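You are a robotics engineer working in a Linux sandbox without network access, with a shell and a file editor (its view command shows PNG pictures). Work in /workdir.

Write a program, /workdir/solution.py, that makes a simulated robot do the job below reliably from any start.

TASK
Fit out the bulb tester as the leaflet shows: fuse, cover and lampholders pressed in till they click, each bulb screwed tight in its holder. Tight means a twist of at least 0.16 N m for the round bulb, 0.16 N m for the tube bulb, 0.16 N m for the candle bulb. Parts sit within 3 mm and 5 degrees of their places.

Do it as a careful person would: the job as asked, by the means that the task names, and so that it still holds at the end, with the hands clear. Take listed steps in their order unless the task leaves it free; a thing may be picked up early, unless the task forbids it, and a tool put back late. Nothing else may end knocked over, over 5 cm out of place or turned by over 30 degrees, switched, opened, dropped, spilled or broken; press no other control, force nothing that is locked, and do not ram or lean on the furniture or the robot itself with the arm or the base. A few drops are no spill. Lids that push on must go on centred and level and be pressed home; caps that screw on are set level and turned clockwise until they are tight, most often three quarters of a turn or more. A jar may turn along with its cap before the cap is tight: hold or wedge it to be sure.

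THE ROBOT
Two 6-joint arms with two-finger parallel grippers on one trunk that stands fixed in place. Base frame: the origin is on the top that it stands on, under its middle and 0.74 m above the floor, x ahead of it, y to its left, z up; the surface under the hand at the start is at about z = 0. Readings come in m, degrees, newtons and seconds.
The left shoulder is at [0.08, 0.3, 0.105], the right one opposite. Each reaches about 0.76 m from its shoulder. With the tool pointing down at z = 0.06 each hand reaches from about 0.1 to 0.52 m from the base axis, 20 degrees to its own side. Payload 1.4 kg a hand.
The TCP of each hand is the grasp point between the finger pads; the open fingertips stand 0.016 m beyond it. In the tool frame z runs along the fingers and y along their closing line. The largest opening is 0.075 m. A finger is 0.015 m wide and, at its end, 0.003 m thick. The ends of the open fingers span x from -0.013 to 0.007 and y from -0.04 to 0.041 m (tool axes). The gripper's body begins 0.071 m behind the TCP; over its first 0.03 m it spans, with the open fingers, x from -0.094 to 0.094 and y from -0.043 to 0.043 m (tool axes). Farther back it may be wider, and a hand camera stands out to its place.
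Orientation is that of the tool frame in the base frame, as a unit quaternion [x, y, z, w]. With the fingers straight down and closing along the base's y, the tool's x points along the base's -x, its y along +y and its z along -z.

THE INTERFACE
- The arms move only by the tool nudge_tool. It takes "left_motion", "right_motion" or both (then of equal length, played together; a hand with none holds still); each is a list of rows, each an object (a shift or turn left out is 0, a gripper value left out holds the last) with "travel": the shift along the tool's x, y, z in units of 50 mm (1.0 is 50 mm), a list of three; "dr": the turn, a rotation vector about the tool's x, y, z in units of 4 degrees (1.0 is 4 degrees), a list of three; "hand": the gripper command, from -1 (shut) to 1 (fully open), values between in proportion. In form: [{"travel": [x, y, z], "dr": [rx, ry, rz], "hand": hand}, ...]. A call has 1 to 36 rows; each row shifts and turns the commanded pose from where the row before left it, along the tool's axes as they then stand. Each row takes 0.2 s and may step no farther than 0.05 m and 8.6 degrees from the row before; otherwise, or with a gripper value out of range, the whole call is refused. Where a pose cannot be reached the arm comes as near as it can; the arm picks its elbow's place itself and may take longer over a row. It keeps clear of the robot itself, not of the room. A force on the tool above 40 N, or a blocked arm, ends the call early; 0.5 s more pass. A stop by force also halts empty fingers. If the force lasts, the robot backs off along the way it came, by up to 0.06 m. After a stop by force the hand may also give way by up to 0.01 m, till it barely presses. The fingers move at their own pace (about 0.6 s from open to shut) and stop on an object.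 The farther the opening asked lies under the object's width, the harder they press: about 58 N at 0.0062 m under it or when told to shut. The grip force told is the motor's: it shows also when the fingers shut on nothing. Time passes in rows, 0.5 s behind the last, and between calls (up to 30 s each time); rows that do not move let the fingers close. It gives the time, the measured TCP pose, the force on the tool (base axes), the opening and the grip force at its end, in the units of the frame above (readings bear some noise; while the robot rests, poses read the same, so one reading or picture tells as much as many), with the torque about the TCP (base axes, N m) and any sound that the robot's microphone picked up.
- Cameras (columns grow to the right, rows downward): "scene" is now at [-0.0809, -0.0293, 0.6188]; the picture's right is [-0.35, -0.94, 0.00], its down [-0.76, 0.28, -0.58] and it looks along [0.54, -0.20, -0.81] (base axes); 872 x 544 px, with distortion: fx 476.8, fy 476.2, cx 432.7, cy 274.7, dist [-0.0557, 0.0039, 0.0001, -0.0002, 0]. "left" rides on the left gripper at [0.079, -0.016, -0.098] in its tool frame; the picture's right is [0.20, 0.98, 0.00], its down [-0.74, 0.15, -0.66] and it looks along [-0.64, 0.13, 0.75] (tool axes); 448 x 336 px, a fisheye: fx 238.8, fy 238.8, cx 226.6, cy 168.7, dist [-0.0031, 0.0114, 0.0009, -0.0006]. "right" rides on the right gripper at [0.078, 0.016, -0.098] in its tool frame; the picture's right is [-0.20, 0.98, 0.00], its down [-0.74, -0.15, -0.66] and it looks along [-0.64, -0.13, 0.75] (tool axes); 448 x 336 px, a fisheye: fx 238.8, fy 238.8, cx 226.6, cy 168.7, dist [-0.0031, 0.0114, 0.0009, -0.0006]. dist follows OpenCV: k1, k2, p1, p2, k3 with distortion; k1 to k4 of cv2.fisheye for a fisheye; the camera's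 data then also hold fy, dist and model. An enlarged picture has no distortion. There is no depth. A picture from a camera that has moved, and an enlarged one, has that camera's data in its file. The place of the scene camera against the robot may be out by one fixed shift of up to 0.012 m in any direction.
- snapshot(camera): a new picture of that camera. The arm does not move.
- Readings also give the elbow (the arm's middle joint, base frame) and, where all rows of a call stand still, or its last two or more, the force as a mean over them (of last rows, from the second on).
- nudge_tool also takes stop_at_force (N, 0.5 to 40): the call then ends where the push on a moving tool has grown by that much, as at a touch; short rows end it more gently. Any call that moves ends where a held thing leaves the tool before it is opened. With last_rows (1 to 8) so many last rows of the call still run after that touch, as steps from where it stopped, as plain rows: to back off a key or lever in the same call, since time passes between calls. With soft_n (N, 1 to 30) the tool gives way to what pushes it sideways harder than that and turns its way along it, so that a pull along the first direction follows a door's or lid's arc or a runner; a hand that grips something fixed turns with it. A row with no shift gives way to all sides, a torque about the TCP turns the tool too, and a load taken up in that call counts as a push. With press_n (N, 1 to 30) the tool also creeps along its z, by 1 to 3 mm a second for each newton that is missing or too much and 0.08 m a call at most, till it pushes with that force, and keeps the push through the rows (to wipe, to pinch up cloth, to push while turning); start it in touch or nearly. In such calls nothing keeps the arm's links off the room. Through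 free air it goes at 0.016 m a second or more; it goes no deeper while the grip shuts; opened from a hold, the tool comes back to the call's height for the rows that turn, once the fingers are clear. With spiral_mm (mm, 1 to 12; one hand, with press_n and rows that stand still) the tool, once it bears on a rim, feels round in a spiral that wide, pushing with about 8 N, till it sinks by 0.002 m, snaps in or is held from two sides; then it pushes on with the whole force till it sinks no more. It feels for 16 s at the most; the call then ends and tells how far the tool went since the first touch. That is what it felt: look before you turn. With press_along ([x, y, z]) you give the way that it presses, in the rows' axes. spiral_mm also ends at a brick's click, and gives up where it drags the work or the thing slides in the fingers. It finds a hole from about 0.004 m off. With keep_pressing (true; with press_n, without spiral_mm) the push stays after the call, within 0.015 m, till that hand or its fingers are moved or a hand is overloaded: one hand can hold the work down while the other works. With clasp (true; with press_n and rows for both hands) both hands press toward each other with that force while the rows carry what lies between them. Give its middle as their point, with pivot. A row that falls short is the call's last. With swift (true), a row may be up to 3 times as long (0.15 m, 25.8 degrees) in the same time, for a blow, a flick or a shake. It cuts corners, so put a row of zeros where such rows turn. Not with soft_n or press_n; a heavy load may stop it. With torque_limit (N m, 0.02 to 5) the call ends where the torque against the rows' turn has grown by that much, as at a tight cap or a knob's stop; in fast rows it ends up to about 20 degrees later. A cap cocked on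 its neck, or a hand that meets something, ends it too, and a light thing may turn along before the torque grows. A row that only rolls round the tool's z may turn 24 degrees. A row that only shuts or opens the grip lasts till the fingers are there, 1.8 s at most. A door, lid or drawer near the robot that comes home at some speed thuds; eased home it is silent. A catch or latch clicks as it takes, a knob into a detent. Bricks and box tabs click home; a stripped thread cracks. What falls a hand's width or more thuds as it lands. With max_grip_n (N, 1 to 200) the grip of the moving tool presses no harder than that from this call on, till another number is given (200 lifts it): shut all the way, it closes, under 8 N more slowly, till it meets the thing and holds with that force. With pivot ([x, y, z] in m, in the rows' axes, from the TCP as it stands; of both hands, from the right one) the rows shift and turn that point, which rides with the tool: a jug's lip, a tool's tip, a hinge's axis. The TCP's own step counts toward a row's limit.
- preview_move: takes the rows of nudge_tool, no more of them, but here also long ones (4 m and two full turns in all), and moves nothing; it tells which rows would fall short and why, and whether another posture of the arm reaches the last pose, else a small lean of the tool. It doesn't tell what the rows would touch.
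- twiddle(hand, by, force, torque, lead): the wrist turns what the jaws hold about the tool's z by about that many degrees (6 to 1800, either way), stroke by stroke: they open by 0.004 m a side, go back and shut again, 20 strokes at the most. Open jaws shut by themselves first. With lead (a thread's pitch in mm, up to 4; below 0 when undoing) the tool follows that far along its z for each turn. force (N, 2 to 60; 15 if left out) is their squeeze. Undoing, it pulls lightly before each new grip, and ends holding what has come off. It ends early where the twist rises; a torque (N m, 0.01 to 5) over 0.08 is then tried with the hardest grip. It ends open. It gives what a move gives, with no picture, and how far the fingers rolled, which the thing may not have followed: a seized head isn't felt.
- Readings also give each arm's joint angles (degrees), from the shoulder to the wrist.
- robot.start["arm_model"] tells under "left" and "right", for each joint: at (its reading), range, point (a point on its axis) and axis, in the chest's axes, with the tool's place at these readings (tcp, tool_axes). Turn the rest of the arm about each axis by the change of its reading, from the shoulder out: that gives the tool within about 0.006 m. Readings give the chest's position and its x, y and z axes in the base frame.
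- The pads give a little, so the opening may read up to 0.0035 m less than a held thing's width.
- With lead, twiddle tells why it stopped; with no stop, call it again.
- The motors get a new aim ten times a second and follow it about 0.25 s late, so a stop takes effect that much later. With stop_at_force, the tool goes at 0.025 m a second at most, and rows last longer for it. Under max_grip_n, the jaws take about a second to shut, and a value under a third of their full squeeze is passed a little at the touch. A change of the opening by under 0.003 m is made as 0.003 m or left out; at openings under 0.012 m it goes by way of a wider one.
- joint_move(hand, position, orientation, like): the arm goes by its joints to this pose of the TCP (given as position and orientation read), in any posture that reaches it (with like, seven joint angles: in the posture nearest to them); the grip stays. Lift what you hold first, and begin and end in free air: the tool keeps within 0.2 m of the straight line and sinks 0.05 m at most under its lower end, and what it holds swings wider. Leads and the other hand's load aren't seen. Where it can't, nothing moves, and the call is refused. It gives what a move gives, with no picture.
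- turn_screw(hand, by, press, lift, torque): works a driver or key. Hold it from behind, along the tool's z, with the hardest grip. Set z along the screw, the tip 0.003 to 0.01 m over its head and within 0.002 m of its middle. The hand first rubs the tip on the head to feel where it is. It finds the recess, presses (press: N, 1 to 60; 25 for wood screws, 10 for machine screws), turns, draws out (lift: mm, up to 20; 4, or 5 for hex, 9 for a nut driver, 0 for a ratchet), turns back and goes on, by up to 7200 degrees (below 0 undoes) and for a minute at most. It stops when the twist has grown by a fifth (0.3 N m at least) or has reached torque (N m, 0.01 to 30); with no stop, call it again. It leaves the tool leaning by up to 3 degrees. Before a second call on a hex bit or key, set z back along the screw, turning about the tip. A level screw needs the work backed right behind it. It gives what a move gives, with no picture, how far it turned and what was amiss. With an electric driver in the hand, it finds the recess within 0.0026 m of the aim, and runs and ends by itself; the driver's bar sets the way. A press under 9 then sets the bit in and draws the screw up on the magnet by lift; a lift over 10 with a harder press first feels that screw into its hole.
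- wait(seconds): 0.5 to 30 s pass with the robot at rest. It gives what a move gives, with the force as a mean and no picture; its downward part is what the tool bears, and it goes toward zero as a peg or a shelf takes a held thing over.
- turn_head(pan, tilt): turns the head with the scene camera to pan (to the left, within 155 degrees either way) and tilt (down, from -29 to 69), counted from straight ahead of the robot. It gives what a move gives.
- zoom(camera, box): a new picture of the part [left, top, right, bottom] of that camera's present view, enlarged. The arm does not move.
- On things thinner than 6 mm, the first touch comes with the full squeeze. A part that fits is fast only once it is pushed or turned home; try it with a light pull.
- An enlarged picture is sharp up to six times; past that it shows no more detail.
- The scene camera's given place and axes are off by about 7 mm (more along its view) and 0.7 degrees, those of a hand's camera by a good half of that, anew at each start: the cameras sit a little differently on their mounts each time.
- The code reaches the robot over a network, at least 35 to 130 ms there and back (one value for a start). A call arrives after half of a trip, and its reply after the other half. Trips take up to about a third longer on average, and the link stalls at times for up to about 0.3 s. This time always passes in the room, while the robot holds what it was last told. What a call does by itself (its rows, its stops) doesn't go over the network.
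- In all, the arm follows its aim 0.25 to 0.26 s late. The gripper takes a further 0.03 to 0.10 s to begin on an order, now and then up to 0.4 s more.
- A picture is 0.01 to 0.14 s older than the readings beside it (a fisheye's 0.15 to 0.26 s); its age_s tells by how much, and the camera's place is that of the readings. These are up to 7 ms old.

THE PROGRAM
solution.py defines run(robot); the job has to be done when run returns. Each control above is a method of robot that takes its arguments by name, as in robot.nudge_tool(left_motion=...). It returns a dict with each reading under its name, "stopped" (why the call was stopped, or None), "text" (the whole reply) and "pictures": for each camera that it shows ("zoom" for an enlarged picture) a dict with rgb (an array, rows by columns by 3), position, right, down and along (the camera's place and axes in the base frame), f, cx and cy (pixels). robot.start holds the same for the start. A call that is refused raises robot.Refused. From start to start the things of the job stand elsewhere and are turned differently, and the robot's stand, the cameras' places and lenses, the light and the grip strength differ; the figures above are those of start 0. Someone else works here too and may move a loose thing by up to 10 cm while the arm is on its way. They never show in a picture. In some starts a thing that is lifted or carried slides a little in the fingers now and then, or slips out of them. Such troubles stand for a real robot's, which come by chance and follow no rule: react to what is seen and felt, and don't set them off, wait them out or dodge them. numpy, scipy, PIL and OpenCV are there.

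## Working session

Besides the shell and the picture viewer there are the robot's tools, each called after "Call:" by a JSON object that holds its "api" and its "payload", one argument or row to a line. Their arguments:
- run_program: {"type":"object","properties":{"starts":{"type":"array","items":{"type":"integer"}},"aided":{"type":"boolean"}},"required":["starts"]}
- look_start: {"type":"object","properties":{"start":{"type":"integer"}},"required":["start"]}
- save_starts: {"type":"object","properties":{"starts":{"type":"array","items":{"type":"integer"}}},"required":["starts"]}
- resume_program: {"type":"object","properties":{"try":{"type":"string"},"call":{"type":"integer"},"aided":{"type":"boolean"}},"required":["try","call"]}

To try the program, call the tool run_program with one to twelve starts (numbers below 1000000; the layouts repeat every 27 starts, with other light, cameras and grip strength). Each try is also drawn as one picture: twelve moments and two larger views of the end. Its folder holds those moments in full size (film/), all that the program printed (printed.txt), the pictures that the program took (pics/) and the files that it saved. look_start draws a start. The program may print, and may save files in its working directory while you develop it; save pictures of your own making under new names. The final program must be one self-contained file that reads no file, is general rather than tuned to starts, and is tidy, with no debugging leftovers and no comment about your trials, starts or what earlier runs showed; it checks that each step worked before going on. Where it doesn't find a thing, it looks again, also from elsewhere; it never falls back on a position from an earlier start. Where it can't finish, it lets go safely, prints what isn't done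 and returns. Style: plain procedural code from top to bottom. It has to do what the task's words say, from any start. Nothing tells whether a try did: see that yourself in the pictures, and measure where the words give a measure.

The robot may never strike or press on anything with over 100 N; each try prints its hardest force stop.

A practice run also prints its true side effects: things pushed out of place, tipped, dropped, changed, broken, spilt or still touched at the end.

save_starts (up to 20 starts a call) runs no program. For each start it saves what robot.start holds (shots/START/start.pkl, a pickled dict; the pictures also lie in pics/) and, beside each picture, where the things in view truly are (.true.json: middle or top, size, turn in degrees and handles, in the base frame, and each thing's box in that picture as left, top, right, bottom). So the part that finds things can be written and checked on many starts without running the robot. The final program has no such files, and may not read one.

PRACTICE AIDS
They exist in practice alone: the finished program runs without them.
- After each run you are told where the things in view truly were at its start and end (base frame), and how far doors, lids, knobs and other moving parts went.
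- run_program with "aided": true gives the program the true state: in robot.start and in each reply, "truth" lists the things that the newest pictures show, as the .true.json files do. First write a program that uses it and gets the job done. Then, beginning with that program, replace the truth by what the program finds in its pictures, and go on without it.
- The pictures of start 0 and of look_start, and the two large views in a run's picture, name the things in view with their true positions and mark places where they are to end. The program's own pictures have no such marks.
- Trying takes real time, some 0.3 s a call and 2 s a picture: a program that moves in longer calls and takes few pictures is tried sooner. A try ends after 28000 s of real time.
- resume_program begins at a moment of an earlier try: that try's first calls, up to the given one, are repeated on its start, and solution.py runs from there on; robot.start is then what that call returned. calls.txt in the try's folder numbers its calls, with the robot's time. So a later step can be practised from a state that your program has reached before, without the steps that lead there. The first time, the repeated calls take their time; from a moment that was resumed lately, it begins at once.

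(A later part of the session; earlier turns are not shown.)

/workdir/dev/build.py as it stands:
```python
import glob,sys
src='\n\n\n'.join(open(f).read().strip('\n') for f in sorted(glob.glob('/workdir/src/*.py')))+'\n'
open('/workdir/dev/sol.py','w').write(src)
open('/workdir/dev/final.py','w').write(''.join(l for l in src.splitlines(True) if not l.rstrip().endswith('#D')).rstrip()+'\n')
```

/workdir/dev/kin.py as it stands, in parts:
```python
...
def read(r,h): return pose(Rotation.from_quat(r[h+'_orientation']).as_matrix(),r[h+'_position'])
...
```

```bash
cd /workdir; cat src/g_handling.py
```

```text
# ---------------------------------------------------------------- taking and carrying a part

def nearest_twin(part, T, like):
    options = T @ part.twins
    return options[norm(gap(like, options)[:, 3:], axis=1).argmin()]


def held_pose(w):
    return w.arm.tool @ inv(w.grip)


def lookout(w, grip):
    """The posture a little short of a grip, raised where the hand camera would look too flatly along the bench."""
    too_low = max(grip[Z, 3] + 0.085 - (grip @ BACK @ w.arm.told_mount)[Z, 3], 0)
    options = posture_for(shift(np.outer([1, 0.7, 0.4, 0], too_low * UP)) @ grip @ BACK, w.arm.foot)
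    options = options[joint_room(w.arm, options) > 0]
    room = room_along(w, options)
    return options[room >= min(room[-1], 0.015)][0]


def draw_near(w, part):
    """Rolls or drags the part a little way toward the arm, if it lies too far off to be gripped."""
    far = norm(carry(inv(w.arm.foot) @ w.things[part.name], MODELS[part.name]["middle"])[:2]) > SURE_REACH
    stroke = plan_rake(w, part) if far else None
    if stroke is not None:
        set_jaws(w, 0, max_grip_n=10)
        go(w, stroke[0])
        settle(w, raised(tool_pose(stroke[1], w.arm.foot), 0.012), 0.0025)
        slide(w, tool_pose(stroke[2], w.arm.foot))
        travel(w, np.vstack([np.linspace(a, b, 10) for a, b in zip(stroke[2:], stroke[3:])]), 0.06)


def reach_for(w, part):
    """Brings the open hand before the part and checks that it and its neighbours are still where they were."""
    for _ in range(4):
        known, move = w.things[part.name], plan_move(w, part)
        if move is None:
            draw_near(w, part)
            del w.things[part.name]
            raise Setback("no way to grip the %s where it lay" % part.name)
        w.tried.append(move.take)
        if w.arm.opening > move.opening + 0.002:
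            set_jaws(w, move.opening)
        go(w, lookout(w, move.take))
        set_jaws(w, move.opening)
        others_moved = check_things(w)
        seen = inspect(w, "hand", part.name, known)
        if seen is None:
            w.things.pop(part.name, None)
            raise Setback("the %s is not where it was" % part.name)
        seen = w.things[part.name] = nearest_twin(part, seen, known)
        change = gap(known, seen, MODELS[part.name]["middle"])
        note("hand sees", part.name, change[:3] * 1000, np.degrees(change[3:]))  #D
        if not others_moved and norm(change[:3]) < 0.006 and norm(change[3:]) < rad(8):
            move.take = seen @ inv(known) @ move.take
            return move
        w.tried.pop()
    raise Setback("the %s does not keep still" % part.name)


def take(w, part):
    move = reach_for(w, part)
    if norm(gap(w.arm.tool, move.take @ BACK)[:3]) > 0.015:
        slide(w, move.take @ BACK)
    for short, within in ((0.024, 0.0018), (0.011, 0.0012), (0, 0.0012)):
        settle(w, move.take @ shift(-short * UP), within)
    if gap(np.eye(4), inv(w.arm.tool) @ move.take)[Z] > 0.0035:
        raise Setback("the fingers do not get round the " + part.name)
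    set_jaws(w, 0, max_grip_n=part.squeeze)
    if abs(w.arm.opening + 0.001 - move.width) > 0.005:
        raise Setback("the grip on the %s missed" % part.name)
    centred = w.arm.tool @ shift((inv(w.arm.tool) @ move.take)[:3, 3] * [0, 1, 0])
    w.held, w.grip = part.name, inv(w.things.pop(part.name)) @ centred
    return move


def measure_grip(w, pictures):
    """Fits how the held part sits in the fingers. Gives how far it has slid, or infinity if it can't be made out."""
    model, freedom = MODELS[w.held], np.r_[mm([1.5, 0.5, 1.5]), rad([2, 4, 2])]
    views = [(dict(p, pose=inv(p["tool"]) @ p["pose"], screens=[(m, inv(p["tool"]) @ T) for m, T in p["screens"]]),
              model) for p in pictures]
    best = edge_fit(views, inv(w.grip), freedom)
    for slip in rad([0, 0, 0, -10, 10, -20, 20, -35, 35, -50, 50, -70, 70]):
        if slip and best["share"] > 0.85:
            break
        T = shift(PADS) @ spin(Y, slip) @ shift(-PADS) @ inv(w.grip)
        if slip:
            T = edge_search(views, T, 2.5 * freedom)
        fit = edge_fit(views, edge_search(views, T, freedom), freedom)
        if fit["share"] > best["share"] + 0.01 + abs(slip) / 10 and fit["count"] > 0.7 * best["count"]:
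            best = fit
    if best["share"] < 0.6 or best["count"] < 25:
        note("HELD PART NOT SEEN")  #D
        return np.inf
    for p, m in views: edge_terms(p, m, best["pose"], 1); shown(p, "held %.2f %d" % (best["share"], best["count"]))  #D
    d = gap(inv(w.grip), best["pose"], carry(w.grip, PADS)); note("held", best["share"], best["count"], d[:3] * 1000, np.degrees(d[3:]))  #D
    change, w.grip = norm(gap(inv(w.grip), best["pose"])[:3]), inv(best["pose"])
    return change


def lower_onto(w, T):
    """Lowers the held part with a few newtons at most, steering it over the pose T."""
    arm, goal, stuck = w.arm, T @ w.grip, 0
    while stuck < 2:
        height = gap(goal, arm.tool)[Z]
        strain = strain_of(arm)
        step = np.clip(strain + gap(arm.tool, raised(goal, height - 0.0045))[:3], -0.01, 0.01) - strain
        slide(w, shift(arm.tool[:3, 3] + step - goal[:3, 3]) @ goal)
        stuck += strain[Z] < -0.003 and height - gap(goal, arm.tool)[Z] < 0.001 or height < -0.01
        note("   lower", gap(goal, arm.tool)[:3] * 1000, "strain", (strain + step) * 1000, "F", np.array(w.reply["right_force"]))  #D


def let_go(w, opening):
    relax(w)
    w.things[w.held], w.held = held_pose(w), None
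    away = w.arm.tool @ BACK
    set_jaws(w, opening)
    slide(w, raised(away, 0.003))


def leave_at(w, T, opening):
    name = w.held
    lower_onto(w, T)
    let_go(w, opening)
    w.things[name] = T


def set_down(w, part, planned=None):
    """Sets the held part down in the planned pose if it can, else where that is handiest."""
    opening, rests = w.arm.opening + 0.012, free_rests(w, part, held_pose(w), 60)
    if planned is not None:
        rests[0] = planned
    costs, tools = (item[:, 0] for item in grip_options(w, part, rests, w.grip[None], np.array([opening])))
    costs += [0 if at_rest(part.name, T) else 3 for T in rests]
    best = 0 if planned is not None and costs[0] < NEVER else costs.argmin()
    if costs[best] >= NEVER:
        raise Setback("no place to set the %s down" % part.name)
    go(w, posture_for(raised(tools[best], 0.022), w.arm.foot))
    slide(w, raised(tools[best], 0.006))
    leave_at(w, tools[best] @ inv(w.grip), opening)


def bring(w, part):
    """Takes the part and holds it over its place; on the way it is set down and gripped anew as often as needed."""
    for _ in range(7):
        move = take(w, part)
        slide(w, raised(move.take, 0.025), rest=2)
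        if np.isinf(measure_grip(w, [look(w, "hand", around(part.name, held_pose(w), 0.012))])):
            leave_at(w, move.take @ inv(w.grip), move.opening)
            continue
        set_trim(w, np.eye(4))
        costs, tools = grip_options(w, part, goal_pose(w, part)[None], w.grip[None], np.array([move.opening]))
        if move.rest is None and costs[0, 0] < NEVER:
            w.tried.append(tools[0, 0])
            go(w, posture_for(raised(tools[0, 0], part.entry + 0.015), w.arm.foot))
            return tools[0, 0] @ inv(w.grip)
        set_down(w, part, move.rest)
    raise Setback("no grip brings the %s to its place" % part.name)


# ---------------------------------------------------------------- setting a part in and pressing it home

def trim_arm(w, picture, name):
    """Takes out what is left of the arm's error in this posture, by where a fixed thing appears to the hand.

    Gives how large that error was, or infinity where the thing could not be made out.
    """
    views, T, fit = [(picture, MODELS[name])], w.things[name], dict(share=-1)
    for size in (1, 2, 4, 4):
        guess = edge_search(views, T, spread(size, size, 0.3, 0.3)) if size > 1 else T
        wider = edge_fit(views, edge_search(views, guess, spread(1, 1, 0.2, 0.2)), spread(1.2, 1.2, 0.3, 0.3))
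        if wider["share"] > fit["share"] + 0.04:
            fit = wider
        if fit["share"] > 0.9:
            break
    edge_terms(picture, MODELS[name], fit["pose"], 1); shown(picture, "trim %.2f %d" % (fit["share"], fit["count"]))  #D
    d = gap(w.arm.tool, T @ inv(fit["pose"]) @ w.arm.tool); note("trim", fit["share"], fit["count"], d[:3] * 1000, np.degrees(d[3:]))  #D
    if fit["share"] < 0.6 or fit["count"] < 35:
        return np.inf
    change = T @ inv(fit["pose"])
    set_trim(w, change @ w.arm.trim)
    picture.update(pose=change @ picture["pose"], tool=change @ picture["tool"])
    return norm(gap(w.arm.tool, change @ w.arm.tool)[:3])


def line_up(w, part, goal):
    """Holds the part straight over its place, as both cameras see it."""
    error = np.inf
    for height in part.entry + mm([11, 8, 14]):
        settle(w, raised(goal, height) @ w.grip, 0.0025)
        close = look(w, "hand", np.vstack([around(part.name, held_pose(w), 0.015), around(part.name, goal, 0.03)]))
        error = min(error, trim_arm(w, close, part.mate))
        slip = measure_grip(w, [close, look(w, "scene", around(part.name, held_pose(w), 0.01))])
        if slip < 0.002 and error < 0.003:
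            break
    if np.isinf(error + slip):
        raise Setback("can't see the %s over its place" % part.name)
    settle(w, raised(goal, part.entry + 0.005) @ w.grip, 0.0008)


def bends_for(arm, forces):
    """How far the aim of each soft joint must lie past it for the pads to exert these forces."""
    levers = gap(arm.tool, tool_pose(arm.q + 1e-6 * np.eye(6), arm.foot), PADS)[:, :3] / 1e-6
    return forces @ levers.T / STIFFNESS


def push(w, forces):
    """Exerts these forces one after the other, and then none."""
    aims = np.vstack([w.arm.aim, w.arm.read + bends_for(w.arm, forces), w.arm.read])
    nudge(w, np.vstack([np.linspace(a, b, int(np.abs(b - a).sum() / rad(5)) + 2)[1:] for a, b in zip(aims, aims[1:])]))


def wiggle(w):
    a = np.linspace(0, 4 * np.pi, 24)
    push(w, np.c_[3.5 * np.sin(a / 4) * np.cos(a), 3.5 * np.sin(a / 4) * np.sin(a), 0 * a - 4])


def press_home(w):
    """Presses the held part down, harder each time, till it clicks or the arm can't press harder in this posture."""
    arm = w.arm
    for force in (12, 20, 28, 35):
        bends = bends_for(arm, -force * UP)
        free = joint_room(arm, arm.q + bends) > 0 and own_room(arm, arm.read[None] + bends, arm.opening)[0] > 0
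        if "snap" not in w.heard and free and np.abs(bends).max() < rad(20):
            push(w, np.outer([0.3, 0.6, 1, 1, 1, 1, 0.5], -force * UP))
            note("press", force, w.heard, w.arm.tool[2, 3] * 1000)  #D
    return "snap" in w.heard


def set_in(w, part):
    """Brings the part and lowers it into its place. All but a bulb are pressed as well."""
    goal = bring(w, part)
    for _ in range(3):
        line_up(w, part, goal)
        lower_onto(w, goal)
        if gap(goal, held_pose(w))[Z] > max(part.seat + 0.0015, 0.003):
            wiggle(w)
            note("WIGGLED", gap(goal, held_pose(w))[:3] * 1000)  #D
        if part.mate == "tester":
            press_home(w)
        note("set in", part.name, gap(goal, held_pose(w))[:3] * 1000)  #D
        if "snap" in w.heard or gap(goal, held_pose(w))[Z] < min(part.seat + 0.003, part.entry - 0.0015):
            let_go(w, w.arm.opening + 0.012)
            return
        slide(w, raised(goal, part.entry + 0.015) @ w.grip)
    raise Setback("the %s does not go in" % part.name)


def in_place(w, part, T):
    """Whether the part in this pose stands in its place, home or not."""
    goal, slack = goal_pose(w, part), part.seat if part.mate == "tester" else part.entry - 0.003
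    miss = gap(goal, nearest_twin(part, T, goal))
    return norm(miss[:2]) < 0.003 + slack / 5 and -0.004 < miss[Z] < 0.003 + slack and norm(miss[3:5]) < rad(12)


def click_in(w, part):
    if not in_place(w, part, w.things[part.name]):
        w.heard = ""
        set_in(w, part)
    if "snap" not in w.heard:
        move = take(w, part)
        if not press_home(w):
            raise Setback("the %s does not click" % part.name)
        let_go(w, move.opening)


# ---------------------------------------------------------------- screwing a bulb in

def plan_stroke(w, part, opening):
    """The longest clockwise sweep of tool poses about the bulb's axis; the hand leans only where that gains much."""
    loose, best = raised(goal_pose(w, part), part.seat), []
    for tilt in (0, -10, 10, -20, 20, -30, 30):
        tools = loose @ spin(Z, -rad(np.arange(0, 720, 5))) @ grip_at([0, 0, part.waist], tilt, 11)
        q = posture_for(tools, w.arm.foot)
        free = joint_room(w.arm, q) > rad(2.5)
        if free.any():
            free[free] = clearance(w, q[free], opening, skip=[part.name]).min(1) > 0.008
            sweep = max(np.split(tools, np.flatnonzero(~free)), key=len)[1:]
            best = sweep if len(sweep) > 1.15 * len(best) else best
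    if len(best) < 8:
        raise Setback("no room to turn the " + part.name)
    note("stroke", 5 * len(best), np.degrees(np.arccos(-best[0][2, 2])))  #D
    return best


def plan_way_in(w, sweep, opening):
    """A pose of the sweep at which the open fingers can come round the bulb, and the pose to come from."""
    ways = shift(mm([[0, 0, -55], [0, 0, -40], [-30, 0, -35], [-38, 0, -15], [-42, 0, 0],
                     [-30, 0, -55], [0, 0, -70]]))
    stations = (sweep[:, None] @ ways).reshape(-1, 4, 4)
    q = posture_for(stations, w.arm.foot)
    room = np.minimum(joint_room(w.arm, q) - rad(2), rad(4)) / 4
    room[room > 0] = np.minimum(room[room > 0], clearance(w, q[room > 0], opening).min(1))
    best = (room - 2e-5 * np.arange(len(room))).argmax()
    note("way in", best // len(ways), best % len(ways), room[best] * 1000)  #D
    return best // len(ways), stations[best]


def swing(w, sweep, index):
    """Turns the open hand about the bulb to that pose of the sweep."""
    now = norm(gap(w.arm.tool, sweep)[:, 3:], axis=1).argmin()
    if now != index:
        travel(w, posture_for(sweep[np.linspace(now, index, abs(now - index) + 1).astype(int)], w.arm.foot), 0.2)
    settle(w, sweep[index], 0.0012)


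def twist(w):
    return w.reply[w.arm.side + "_wrist_torque"][Z]


def tighten(w, part):
    """Turns on in small steps. Tells whether the twist rose to well over what is asked, friction allowed for."""
    axis, twists = shift(goal_pose(w, part)[:3, 3]), []
    for _ in range(14):
        T = axis @ spin(Z, -rad(2.5)) @ inv(axis) @ w.arm.tool
        if joint_room(w.arm, posture_for(T, w.arm.foot) + w.arm.aim - w.arm.read) < 0:
            break
        slide(w, T, rest=2)
        twists.append(twist(w))
        if min(twists[-2:]) > 2.5 * TIGHT and len(twists) > 1 or len(twists) > 3 and max(twists) < TIGHT:
            break
    note("twists", np.array(twists))  #D
    return len(twists) > 1 and min(twists[-2:]) > 2.5 * TIGHT


def look_at_bulb(w, part):
    """Measures with both cameras how high the bulb stands over its seat."""
    T, freedom = w.things.pop(part.name), spread(1.5, 3, 3, 1)
    close = look(w, "hand", np.vstack([around(part.mate, w.things[part.mate], 0.06), around(part.name, T, 0.01)]))
    close["screens"].append((MODELS[part.name], T))
    trim_arm(w, close, "tester")
    views = [(picture, MODELS[part.name]) for picture in (close, look(w, "scene", around(part.name, T, 0.015)))]
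    fit = max((edge_fit(views, edge_search(views, T, freedom), freedom) for _ in range(3)), key=lambda f: f["share"])
    for p, m in views: edge_terms(p, m, fit["pose"], 1); shown(p, "bulb %.2f %d" % (fit["share"], fit["count"]))  #D
    note("bulb at", gap(goal_pose(w, part), fit["pose"])[:3] * 1000, np.degrees(np.arccos(fit["pose"][2, 2])), fit["share"], fit["count"])  #D
    if fit["share"] < 0.65 or fit["count"] < 40 or not in_place(w, part, fit["pose"]):
        raise Setback("the %s is not in its holder" % part.name)
    w.things[part.name] = fit["pose"]
    return gap(goal_pose(w, part), fit["pose"])[Z]


def screw_in(w, part):
    if not in_place(w, part, w.things[part.name]):
        set_in(w, part)
        set_trim(w, np.eye(4))
    opening = part.widths[0] + 0.016
    sweep = plan_stroke(w, part, opening)
    index, station = plan_way_in(w, sweep, opening)
    set_jaws(w, opening)
    go(w, posture_for(station, w.arm.foot), rest=3)
    height = np.clip(look_at_bulb(w, part), 0, part.seat)
    settle(w, sweep[index], 0.002)
    tight, turned = False, 0
    while not tight and turned < 1800:
        stroke = raised(sweep, height - part.seat)
        swing(w, stroke, 0)
        set_jaws(w, 0, max_grip_n=part.squeeze)
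        start = w.arm.tool
        nudge(w, aims_along(w.arm, posture_for(raised(stroke, -0.005), w.arm.foot), 0.18, 0), torque_limit=0.22)
        tight = bool(w.reply["stopped"]) and tighten(w, part)
        turned += 5 * max(norm(gap(w.arm.tool, sweep)[:, 3:], axis=1).argmin(), 12)
        height = max(height + min(gap(start, w.arm.tool)[Z], 0), 0)
        note("screw", turned, height * 1000, tight, [(t["centre"][2], t["yaw"], t["tilt"]) for t in w.reply.get("truth") or [] if t["name"] == part.name])  #D
        relax(w)
        set_jaws(w, opening)
    swing(w, raised(sweep, height - part.seat), index)
    settle(w, station, 0.004)
    w.things[part.name] = raised(goal_pose(w, part), height)
    if look_at_bulb(w, part) > 0.004 or not tight:
        raise Setback("the %s does not screw home" % part.name)
```

```bash
cd /workdir; cat src/h_main.py; cat src/e_looking.py
```

```text
# ---------------------------------------------------------------- the job

def attempt(w, step, *arguments):
    """Does a step and tells whether it worked."""
    try:
        step(w, *arguments)
    except Exception as trouble:
        print("Setback:", trouble)
        import traceback; note("SETBACK", step.__name__, trouble if isinstance(trouble, Setback) else "CRASH " + traceback.format_exc())  #D
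        return False
    return True


def put_away(w, part):
    """Leaves the held part in its place if it is there, else on the bench."""
    relax(w)
    if in_place(w, part, held_pose(w)):
        let_go(w, w.arm.opening + 0.012)
    else:
        attempt(w, slide, raised(w.arm.tool, 0.015))
        set_down(w, part)
        del w.things[part.name]


def back_off(w, part=None):
    """Gets the hand empty and clear after a setback."""
    for _ in range(3):
        if w.held:
            attempt(w, put_away, part)
    w.held = None
    relax(w)
    set_jaws(w, w.arm.opening + 0.012)
    if clearance(w, w.arm.q[None], w.arm.opening).min() < 0.03:
        if not attempt(w, slide, raised(w.arm.tool @ BACK, 0.003)):
            slide(w, raised(w.arm.tool, 0.03))


def get_ready(w):
    first_look(w)
    go(w, OUT_OF_SIGHT)
    survey(w)
    compare(w)  #D
    gauge_arm(w)
    for name in SEARCH_ORDER:
        if name not in w.things:
            attempt(w, search_by_hand, name)
            compare(w)  #D


def locate(w, part):
    """Looks for a part in its place, on the bench, then for all loose things anew, and at last with the hand."""
    go(w, OUT_OF_SIGHT)
    seen = inspect(w, "scene", part.name, raised(goal_pose(w, part), part.seat))
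    if seen is not None:
        w.things[part.name] = seen
    survey(w)
    if part.name not in w.things:
        loose = {name: w.things.pop(name) for name in SEARCH_ORDER if name in w.things and name not in w.done}
        survey(w)
        w.things = {**loose, **w.things}
    if part.name not in w.things:
        search_by_hand(w, part.name)
    compare(w)  #D
    if part.name not in w.things:
        raise Setback("can't find the " + part.name)


def fit_part(w, part):
    set_trim(w, np.eye(4))
    if part.name not in w.things:
        locate(w, part)
    if part.mate == "tester":
        click_in(w, part)
    else:
        screw_in(w, part)
    w.things[part.name] = goal_pose(w, part)
    w.done.append(part.name)
    w.tried, w.heard = [], ""
    note("DONE", part.name)  #D


def persevere(w, tries, step, *arguments):
    for _ in range(tries):
        save(w)  #D
        if attempt(w, step, *arguments):
            return True
        attempt(w, back_off, *arguments)
    return False


def run(robot):
    w = new_world(robot)
    if persevere(w, 3, get_ready):
        for part in PARTS:
            if not persevere(w, 12, fit_part, part):
                break
    attempt(w, go, PARKED)
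    left = [part.name for part in PARTS if part.name not in w.done]
    print("Not done: " + ", ".join(left) if left else "The tester is fitted out.")
# ---------------------------------------------------------------- looking

PARKED = rad([0, -25, 80, 0, 0, 0])
OUT_OF_SIGHT = rad([-140, 20, 90, 60, 0, 0])
SEARCH_ORDER = ["fuse cover", "tube bulb", "bulb block", "candle bulb", "fuse cradle", "brown lampholder",
                "black lampholder", "round bulb", "white lampholder", "cartridge fuse"]
HEAD_VIEWS = [(-25, 56), (-55, 56), (15, 56)]
FURNITURE = ["tester", "leaflet", "bulb block", "fuse cradle"]


def look(w, camera, points=None):
    """A picture from the "scene" or the "hand" camera, enlarged around the points if any are given."""
    arm = w.arm
    source = "scene" if camera == "scene" else arm.side
    mount = true_mount(arm, arm.errors)
    if points is None:
        picture = w.views[source] = w.robot.snapshot(camera=source)["pictures"][source]
    else:
        whole = w.views[source]
        uv = pixels(dict(whole, pose=w.head_fix @ camera_pose(whole) if camera == "scene" else arm.tool @ mount),
                    points)
        size = np.array(whole["rgb"].shape[1::-1])
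        border = np.array([0, 0] if camera == "scene" else [60, 10])
        low, high = np.clip([uv.min(0), uv.max(0)], border, size - border)
        half = np.maximum((high - low) / 2, 38)
        middle = np.clip((low + high) / 2, half, size - half)
        picture = w.robot.zoom(camera=source, box=np.r_[middle - half, middle + half].astype(int).tolist())
        picture = picture["pictures"]["zoom"]
    picture = dict(picture, gains=w.gains[source], screens=surroundings(w))
    if camera == "scene":
        picture.update(pose=w.head_fix @ camera_pose(picture), tool=arm.tool)
        balls = [arm_balls(a.q, a.foot, a.opening) for a in (arm, w.idle)]
        middles, radii = (np.concatenate(part) for part in zip(*balls))
        picture["masked"] = ball_mask(picture, middles[radii > 0.01], radii[radii > 0.01] + 0.008)
    else:
        tool = true_tool(arm, arm.errors, camera_pose(picture) @ inv(arm.told_mount))
        picture.update(pose=tool @ mount, tool=tool, lens=arm.errors[LENS], masked=0)
    picture["masked"] = picture["masked"] | finger_mask(picture, picture["tool"], arm.opening)
    if w.held:
        picture["screens"].append((MODELS[w.held], picture["tool"] @ inv(w.grip)))
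    return picture


def around(name, T, margin):
    """Points that enclose a thing with a margin."""
    P = carry(T, MODELS[name]["skin"][:60])
    return P + margin * unit(P - P.mean(0))


def overview(w, pan, tilt):
    """A picture from the head, whose place is corrected by where the tester appears in it."""
    w.head = pan, tilt
    take_readings(w, w.robot.turn_head(pan=pan, tilt=tilt))
    picture = look(w, "scene")
    guesses = [w.things["tester"]] if "tester" in w.things else [T for _, T in candidates(picture, "tester", keep=8)]
    fit = best_fit(picture, "tester", 2 * guesses, spread(10, 15, 0.7, 3))
    if fit["share"] > 0.6 and fit["count"] > 150:
        close = look(w, "scene", around("tester", fit["pose"], 0.01))
        fit = best_fit(close, "tester", [fit["pose"]], spread(2, 3, 0.7, 0.7))
    note("overview", pan, fit["share"], fit["count"])  #D
    if fit["share"] > 0.72 and fit["count"] > 150:
        T = fit["pose"]
        level = shift(T[:3, 3] * [1, 1, 0]) @ spin(Z, np.arctan2(T[Y, X], T[X, X])) @ MODELS["tester"]["rests"][0]
        w.head_fix = w.things.setdefault("tester", level) @ inv(T) @ w.head_fix
        picture.update(pose=w.head_fix @ camera_pose(picture), screens=surroundings(w))
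    return picture


def find_leaflet(w, picture):
    guesses = [T for match, T in candidates(picture, "leaflet", keep=6) if match > 0.1]
    fit = best_fit(picture, "leaflet", 2 * guesses, spread(15, 6, 1, 5))
    if fit["share"] > 0.7 and fit["count"] > 30:
        w.things["leaflet"] = fit["pose"]


def at_rest(name, T):
    """Whether this is one of the ways in which the thing lies on the bare bench."""
    return any(abs(T[Z, 3] - rest[Z, 3]) < 0.003 and abs(abs(T[Z, Z]) - abs(rest[Z, Z])) < 0.05
               for rest in MODELS[name]["rests"])


def overlaps(w, name, T):
    """Whether the thing in this pose would reach into another."""
    return room_at(w, carry(T, MODELS[name]["spots"]), 0, [name, "leaflet"] + w.done).min() < -0.006


def resting_fit(picture, name, T, doubt):
    middle = MODELS[name]["middle"]
    guesses = [pose for match, pose in candidates(picture, name, carry(T, middle), doubt, keep=2)[:8] if match > 0.2]
    fit = best_fit(picture, name, [T] + guesses, spread(2, 0.4, 0.4, 6))
    turned = nudged(fit["pose"], np.outer(rad([0, -30, -15, 15, 30, 45]), [0, 0, 0, 0, 0, 1]), middle)
    return best_fit(picture, name, turned, spread(0.7, 0.4, 0.4, 5))


def ranged_fit(w, picture, name, fit):
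    """Where a resting thing looks too large or too small to the hand camera, corrects the height of the hand."""
    T = fit["pose"]
    steps = np.outer(mm([-18, -12, -6, 6, 12, 18]), unit(picture["pose"][:3, 3] - carry(T, MODELS[name]["middle"])))
    other = best_fit(picture, name, shift(steps) @ T, spread(2, 2, 0.5, 3))
    lift = T[Z, 3] - other["pose"][Z, 3]
    if other["share"] < max(0.85, fit["share"] + 0.1) or abs(lift) > 0.009:
        return fit
    note("RANGED", name, lift * 1000, fit["share"], other["share"])  #D
    set_trim(w, raised(w.arm.trim, lift))
    picture["pose"] = raised(picture["pose"], lift)
    return dict(other, pose=raised(other["pose"], lift))


def grounded(picture, model, poses, floor):
    """The poses shifted along the line of sight till the thing's lowest point is at the height floor."""
    rays = picture["pose"][:3, 3] - carry(poses, model["middle"][None])[..., 0, :]
    lift = floor - carry(poses, model["skin"])[..., Z].min(-1)
    return shift(rays * (lift / np.maximum(rays[..., Z], 0.4 * norm(rays, axis=-1)))[..., None]) @ poses


def free_fit(w, picture, name, T):
    """Fits a thing that appears about where T does but leans at any angle, on the bench or on top of furniture."""
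    model, fits = MODELS[name], []
    for floor in floors_under(w, picture, model, T):
        poses = shift(carry(T, model["middle"]) + rng.normal(size=(3000, 3)) * model["reach"] / 4)
        poses[:, :3, :3] = Rotation.random(len(poses), rng).as_matrix()
        poses = grounded(picture, model, poses @ shift(-model["middle"]), floor)
        found = colour_search(picture, without_known(picture, model), model, poses, spread(2, 1, 8, 8), 8)
        tipped = nudged(T, rng.normal(size=(10, 6)) * spread(2, 0, 20, 6), model["middle"])
        guesses = grounded(picture, model, np.array([T, *tipped] + [pose for _, pose in found]), floor)
        for turns_tried in (rad(np.arange(-30, 60, 15)), np.zeros(2)):
            pose = best_fit(picture, name, guesses, spread(2, 1, 6, 6))["pose"]
            guesses = grounded(picture, model, pose @ spin(Z, turns_tried), floor)
        fits.append(best_fit(picture, name, guesses, spread(1.5, 0.5, 3, 3)))
    return max(fits, key=lambda fit: fit["share"] + fit["match"] / 2)


def floors_under(w, picture, model, T):
    """The heights of the tops on which a thing that appears at T may lie."""
    floors = [0]
    for name in ("tester", "bulb block", "fuse cradle"):
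        if name in w.things:
            top = w.things[name][Z, 3] + MODELS[name]["boxes"][0][:, Z].sum()
            below = np.r_[carry(grounded(picture, model, T, top), model["middle"])[:2], top]
            if distance(MODELS[name], carry(inv(w.things[name]), below)) < 0.009:
                floors.append(top)
    return floors


def cover_way_round(picture, T, before):
    """The cover's outline doesn't tell its top from its open side; only the open side is darker than its rim."""
    middle, half = MODELS["fuse cover"]["boxes"][0]
    options = [T, T @ shift(middle) @ spin(X, np.pi) @ shift(-middle)]
    corners = np.array([[1, 1, 0], [1, -1, 0], [-1, -1, 0], [-1, 1, 0]])
    outline = np.linspace(corners, np.roll(corners, 1, 0), 12).reshape(-1, 3)
    for this, other in (options, options[::-1]):
        if unit(carry(inv(this), picture["pose"][:3, 3]))[Z] < -0.2:
            rim, inside = (pixels(picture, carry(this, outline * (half - inset))) for inset in (0.0014, 0.007))
            seen = pick_pixels(picture["masked"], rim) + pick_pixels(picture["masked"], inside) == 0
            darker = pick_pixels(picture["rgb"], inside, 0) < 0.85 * pick_pixels(picture["rgb"], rim, 0)
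            note("cover face", darker[seen].mean(), seen.sum())  #D
            if seen.mean() > 0.4:
                return this if darker[seen].mean() > 0.4 else other
    return max(options, key=lambda option: option[:3, Z] @ before[:3, Z])


def inspect(w, camera, name, T, any_pose=True):
    """Takes a close look for a thing near T. Gives its pose, or None if it isn't there."""
    picture = look(w, camera, around(name, T, 0.022))
    fit = best_fit(picture, name, [T] * 3, spread(2, 2, 3, 3))
    if at_rest(name, T):
        fit = resting_fit(picture, name, T, 0.012)
        if camera == "hand" and fit["share"] < 0.85:
            fit = ranged_fit(w, picture, name, fit)
    elif fit["share"] < 0.85:
        fit = max(fit, resting_fit(picture, name, T, 0.012), key=lambda fit: fit["share"])
    if any_pose and fit["share"] < 0.85:
        free = free_fit(w, picture, name, fit["pose"] if fit["share"] > 0.4 else T)
        note("FREE FIT", fit["share"], fit["count"], free["share"], free["count"], carry(free["pose"], MODELS[name]["middle"]) * 1000, free["pose"][2, 2])  #D
        if free["share"] > max(0.8, fit["share"] + 0.08) and free["count"] > max(60, fit["count"]):
            fit = free
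    match = max(fit["match"], colour_match(picture, colour_maps(picture), MODELS[name], fit["pose"][None])[0])
    note("inspect", camera, name, fit["match"], match, fit["share"], fit["count"], fit["crosswise"], overlaps(w, name, fit["pose"]))  #D
    proofs = [(fit["match"] > 0.42, 0.55, 30), (match > 0.6, 0.75, 100), (match > 0.15, 0.82, 50)]
    there = any(coloured and fit["share"] > share and fit["count"] > count for coloured, share, count in proofs)
    if not there or overlaps(w, name, fit["pose"]):
        return None
    return cover_way_round(picture, fit["pose"], T) if name == "fuse cover" else fit["pose"]


def find_in(w, picture, camera, name):
    """Looks closely at the likeliest places of a thing in a picture, and notes it if it is there."""
    picture["screens"] = surroundings(w)
    tried = []
    for match, T in candidates(picture, name, keep=9 // len(MODELS[name]["rests"])):
        middle = carry(T, MODELS[name]["middle"])
        fresh = all(norm(middle - other) > 0.02 for other in tried)
        if match > 0.2 and fresh and len(tried) < 6 and not overlaps(w, name, T):
            tried.append(middle)
            pose = inspect(w, camera, name, T, any_pose=name not in FURNITURE)
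            if pose is not None:
                w.things[name] = pose
                return


def survey(w):
    """Looks round with the head for all that is not yet known."""
    for view in HEAD_VIEWS:
        missing = [name for name in SEARCH_ORDER if name not in w.things]
        if missing:
            picture = overview(w, *view)
            if "tester" not in w.things:
                raise Setback("can't find the tester")
            if view == HEAD_VIEWS[0]:
                find_leaflet(w, picture)
                places = rng.uniform([0, -0.8, 0], [0.7, 0.3, 0], (3000, 3))
                blue = bluish(picture["rgb"], picture["gains"]).astype(np.uint8)
                blue = cv2.erode(blue, np.ones((15, 15)), borderValue=0)
                w.bench = places[pick_pixels(blue, pixels(picture, places)) > 0]
            for name in missing:
                find_in(w, picture, "scene", name)
    if w.head != HEAD_VIEWS[0]:
        overview(w, *HEAD_VIEWS[0])


def check_things(w):
    """Looks for the loose things that the head camera should see but doesn't. Tells whether one has moved."""
    picture, moved = look(w, "scene"), False
    for name in [name for name in SEARCH_ORDER if name in w.things and name not in w.done]:
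        model, T = MODELS[name], w.things[name]
        uv = pixels(picture, around(name, T, 0.01))
        hidden = pick_pixels(np.pad(picture["masked"][1:-1, 1:-1], 1, constant_values=1), uv).mean() > 0.1
        if at_rest(name, T) and not hidden and colour_match(picture, colour_maps(picture), model, T[None])[0] < 0.3:
            pose = inspect(w, "scene", name, T, any_pose=False)
            if pose is None or norm(gap(T, pose, model["middle"])[:3]) > 0.008:
                note("MOVED", name)  #D
                del w.things[name]
                find_in(w, picture, "scene", name)
                moved = True
    return moved


def search_by_hand(w, name):
    """Looks with the hand camera where the head can't: behind the things that stand on the bench, then all over."""
    eye = camera_pose(w.views["scene"])[:3, 3]
    places = rng.uniform([0, -0.8, 0.005], [0.7, 0.3, 0.005], (6000, 3))
    places = places[(room_at(w, places, 0.002) > 0) & (norm(places - w.arm.foot[:3, 3], axis=1) < 0.72)]
    worth = 1.0 + 15 * np.any([screened(model, T, places, eye) for model, T in surroundings(w)], axis=0)
    worth *= np.exp(-norm(places - w.things["tester"][:3, 3], axis=1) / 0.15)
    options = viewpoints(w, places, 0.2, 0.3)[:150]
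    in_view = []
    for camera in tool_pose(options, w.arm.foot) @ w.arm.told_mount:
        x, y, z = carry(inv(camera), places).T
        seen = (np.abs(x) < 0.6 * z) & (np.abs(y + 0.2 * z) < 0.35 * z) & (z < 0.4)
        for model, T in surroundings(w):
            seen[seen] = ~screened(model, T, places[seen], camera[:3, 3])
        in_view.append(seen)
    for _ in range(8):
        if name not in w.things:
            best = (in_view @ worth).argmax()
            worth[in_view[best]] /= 5
            go(w, options[best], rest=4)
            find_in(w, look(w, "hand"), "hand", name)


def first_look(w):
    """Finds the two large things before an arm moves, then parks the left arm."""
    for pan, tilt in ((-12, 50), (20, 50), (-45, 50)):
        find_leaflet(w, overview(w, pan, tilt))
        if "leaflet" in w.things:
            break
    change_arms(w)
    go(w, PARKED)
    change_arms(w)


# ---------------------------------------------------------------- gauging the arm and its camera

def note_sighting(arm, picture, fit, read, looseness):
    """Keeps a fit of the tester (with the tool's pose as read) or of the fingers (without) as a measurement."""
    doubt = inv(fit["firmness"] + np.eye(9))
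    weights = np.linalg.cholesky(inv(doubt / 2 + np.diag(np.r_[looseness, 0, 0, 0] ** 2))).T
    arm.sightings.append(SimpleNamespace(eye=picture["pose"], pose=fit["pose"], read=read, weights=weights,
                                         best=doubt @ fit["pull"] + np.r_[np.zeros(6), picture["lens"]]))


def solve_errors(w):
    """Finds the errors of the joints, the foot and the hand camera that explain all sightings."""
    arm = w.arm
    eye, pose, weights, best = (np.array([getattr(s, key) for s in arm.sightings])
                                for key in ("eye", "pose", "weights", "best"))
    tester = np.array([s.read is not None for s in arm.sightings])
    reads = np.array([s.read for s in arm.sightings if s.read is not None])

    def misses(errors):
        steps = gap(pose, eye @ inv(true_mount(arm, errors)))
        if tester.any():
            seen = inv(true_tool(arm, errors, reads) @ true_mount(arm, errors)) @ w.things["tester"]
            steps[tester] = gap(pose[tester], eye[tester] @ seen, MODELS["tester"]["middle"])
        return np.c_[steps, np.tile(errors[LENS], (len(steps), 1))] - best

    def weighted(x):
        return np.r_[(weights @ misses(x * LIKELY_ERRORS)[..., None]).ravel(), x]

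    arm.errors = least_squares(weighted, arm.errors / LIKELY_ERRORS, loss="soft_l1", f_scale=2).x * LIKELY_ERRORS
    arm.misses = (misses(arm.errors) + best)[:, :6]  #D
    take_readings(w, w.reply)


def gauge_fingers(w):
    """Finds where the hand camera sits from the outline of the fingers."""
    arm, views = w.arm, []
    for opening in (0.048, 0.075):
        set_jaws(w, opening)
        picture = look(w, "hand", carry(arm.tool, np.vstack(jaw_model(arm.opening + 0.02)["lines"]) + [0, 0, 0.01]))
        picture.update(pose=true_mount(arm, arm.errors), masked=0 * picture["masked"], screens=[])
        picture["rgb"] = np.minimum(picture["rgb"], 90)
        views.append((picture, jaw_model(arm.opening)))
    freedom = spread(4, 4, 0.7, 0.7)
    fits = [edge_fit(views, edge_search(views, edge_search(views, np.eye(4), freedom), freedom / 3), 3 * freedom)
            for _ in range(4)]
    fit = max(fits, key=lambda fit: fit["share"])
    for p, m in views: edge_terms(p, m, fit["pose"], 1); shown(p, "fingers %.2f" % fit["share"])  #D
    note("fingers", np.array([f["share"] for f in fits]), gap(np.eye(4), fit["pose"]) * 1000)  #D
    if fit["share"] > 0.7:
        note_sighting(arm, views[0][0], fit, None, spread(0.4, 0.4, 0.4, 0.4))
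        solve_errors(w)


def viewpoints(w, targets, near, far, count=3000):
    """Free postures in which the hand camera looks at one of the targets from between near and far."""
    slant = rng.uniform(0, rad(55), count)
    eyes = (shift(rng.choice(targets, count)) @ spin(Z, rng.uniform(-np.pi, np.pi, count)) @ spin(Y, np.pi - slant)
            @ spin(Z, rng.uniform(-np.pi, np.pi, count)) @ shift(np.outer(rng.uniform(near, far, count), -UP)))
    q = posture_for(eyes @ spin(X, rad(-10)) @ inv(true_mount(w.arm, w.arm.errors)), w.arm.foot)
    q = q[joint_room(w.arm, q) > rad(4)]
    return q[clearance(w, q, 0.075).min(1) > 0.9 * ROOM]


def sight_tester(w):
    """Measures the tester with the hand camera and refines the arm's errors by it."""
    tester, model = w.things["tester"], MODELS["tester"]
    picture = look(w, "hand", around("tester", tester, 0.02))
    guesses = [tester]
    if len(w.arm.sightings) < 6:
        doubt = spread(15, 15, 3, 3)
        poses = nudged(tester, rng.normal(size=(1500, 6)) * doubt * 1.5, model["middle"])
        guesses += [T for _, T in colour_search(picture, colour_maps(picture), model, poses, doubt, 4)]
    T = best_fit(picture, "tester", guesses, spread(4, 4, 1.5, 1.5))["pose"]
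    halves = [model["skin"][side * model["skin"][:, X] > 0] * 1.05 for side in (1, -1)]
    views = [(look(w, "hand", carry(T, half)), model) for half in halves]
    fit = edge_fit(views, edge_search(views, T, spread(1, 1, 0.5, 0.5)), spread(5, 5, 2, 2))
    note("tester", fit["share"], fit["count"], gap(tester, fit["pose"]) * 1000)  #D
    if fit["share"] > 0.65 and fit["count"] > 150:
        note_sighting(w.arm, picture, fit, camera_pose(picture) @ inv(w.arm.told_mount), spread(0.6, 0.6, 0.15, 0.15))
        solve_errors(w)


def gauge_arm(w):
    """Looks at the tester from postures that differ as much as they can."""
    arm = w.arm
    options = viewpoints(w, carry(w.things["tester"], mm([[x, 0, 30] for x in range(-100, 101, 20)])), 0.18, 0.28)
    chosen = [options[norm(options[:, 4:], axis=1).argmin()]]
    for _ in range(11):
        chosen.append(options[cdist(options, chosen, w=[4, 2, 2, 1, 1.5, 0.4]).min(1).argmax()])
    for count in range(len(chosen)):
        go(w, chosen.pop(cdist([arm.q], chosen).argmin() if count else 0), rest=4)
        if sum(s.read is None for s in arm.sightings) < 2:
            gauge_fingers(w)
        sight_tester(w)
    note("errors", np.degrees(arm.errors[:12]), arm.errors[12:] * 1000, "\n", arm.misses * 1000)  #D
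    if len(arm.sightings) < 7:
        raise Setback("the hand camera could not be gauged")
```

```bash
cd /workdir/dev; python build.py; cp final.py versions/final_050.py; cp final.py ../solution.py; python -c "
import ast;ast.parse(open('/workdir/solution.py').read())"; ls /workdir | head -30
```

```text
dev
pics
runs
shots
solution.py
src
start0
view
```

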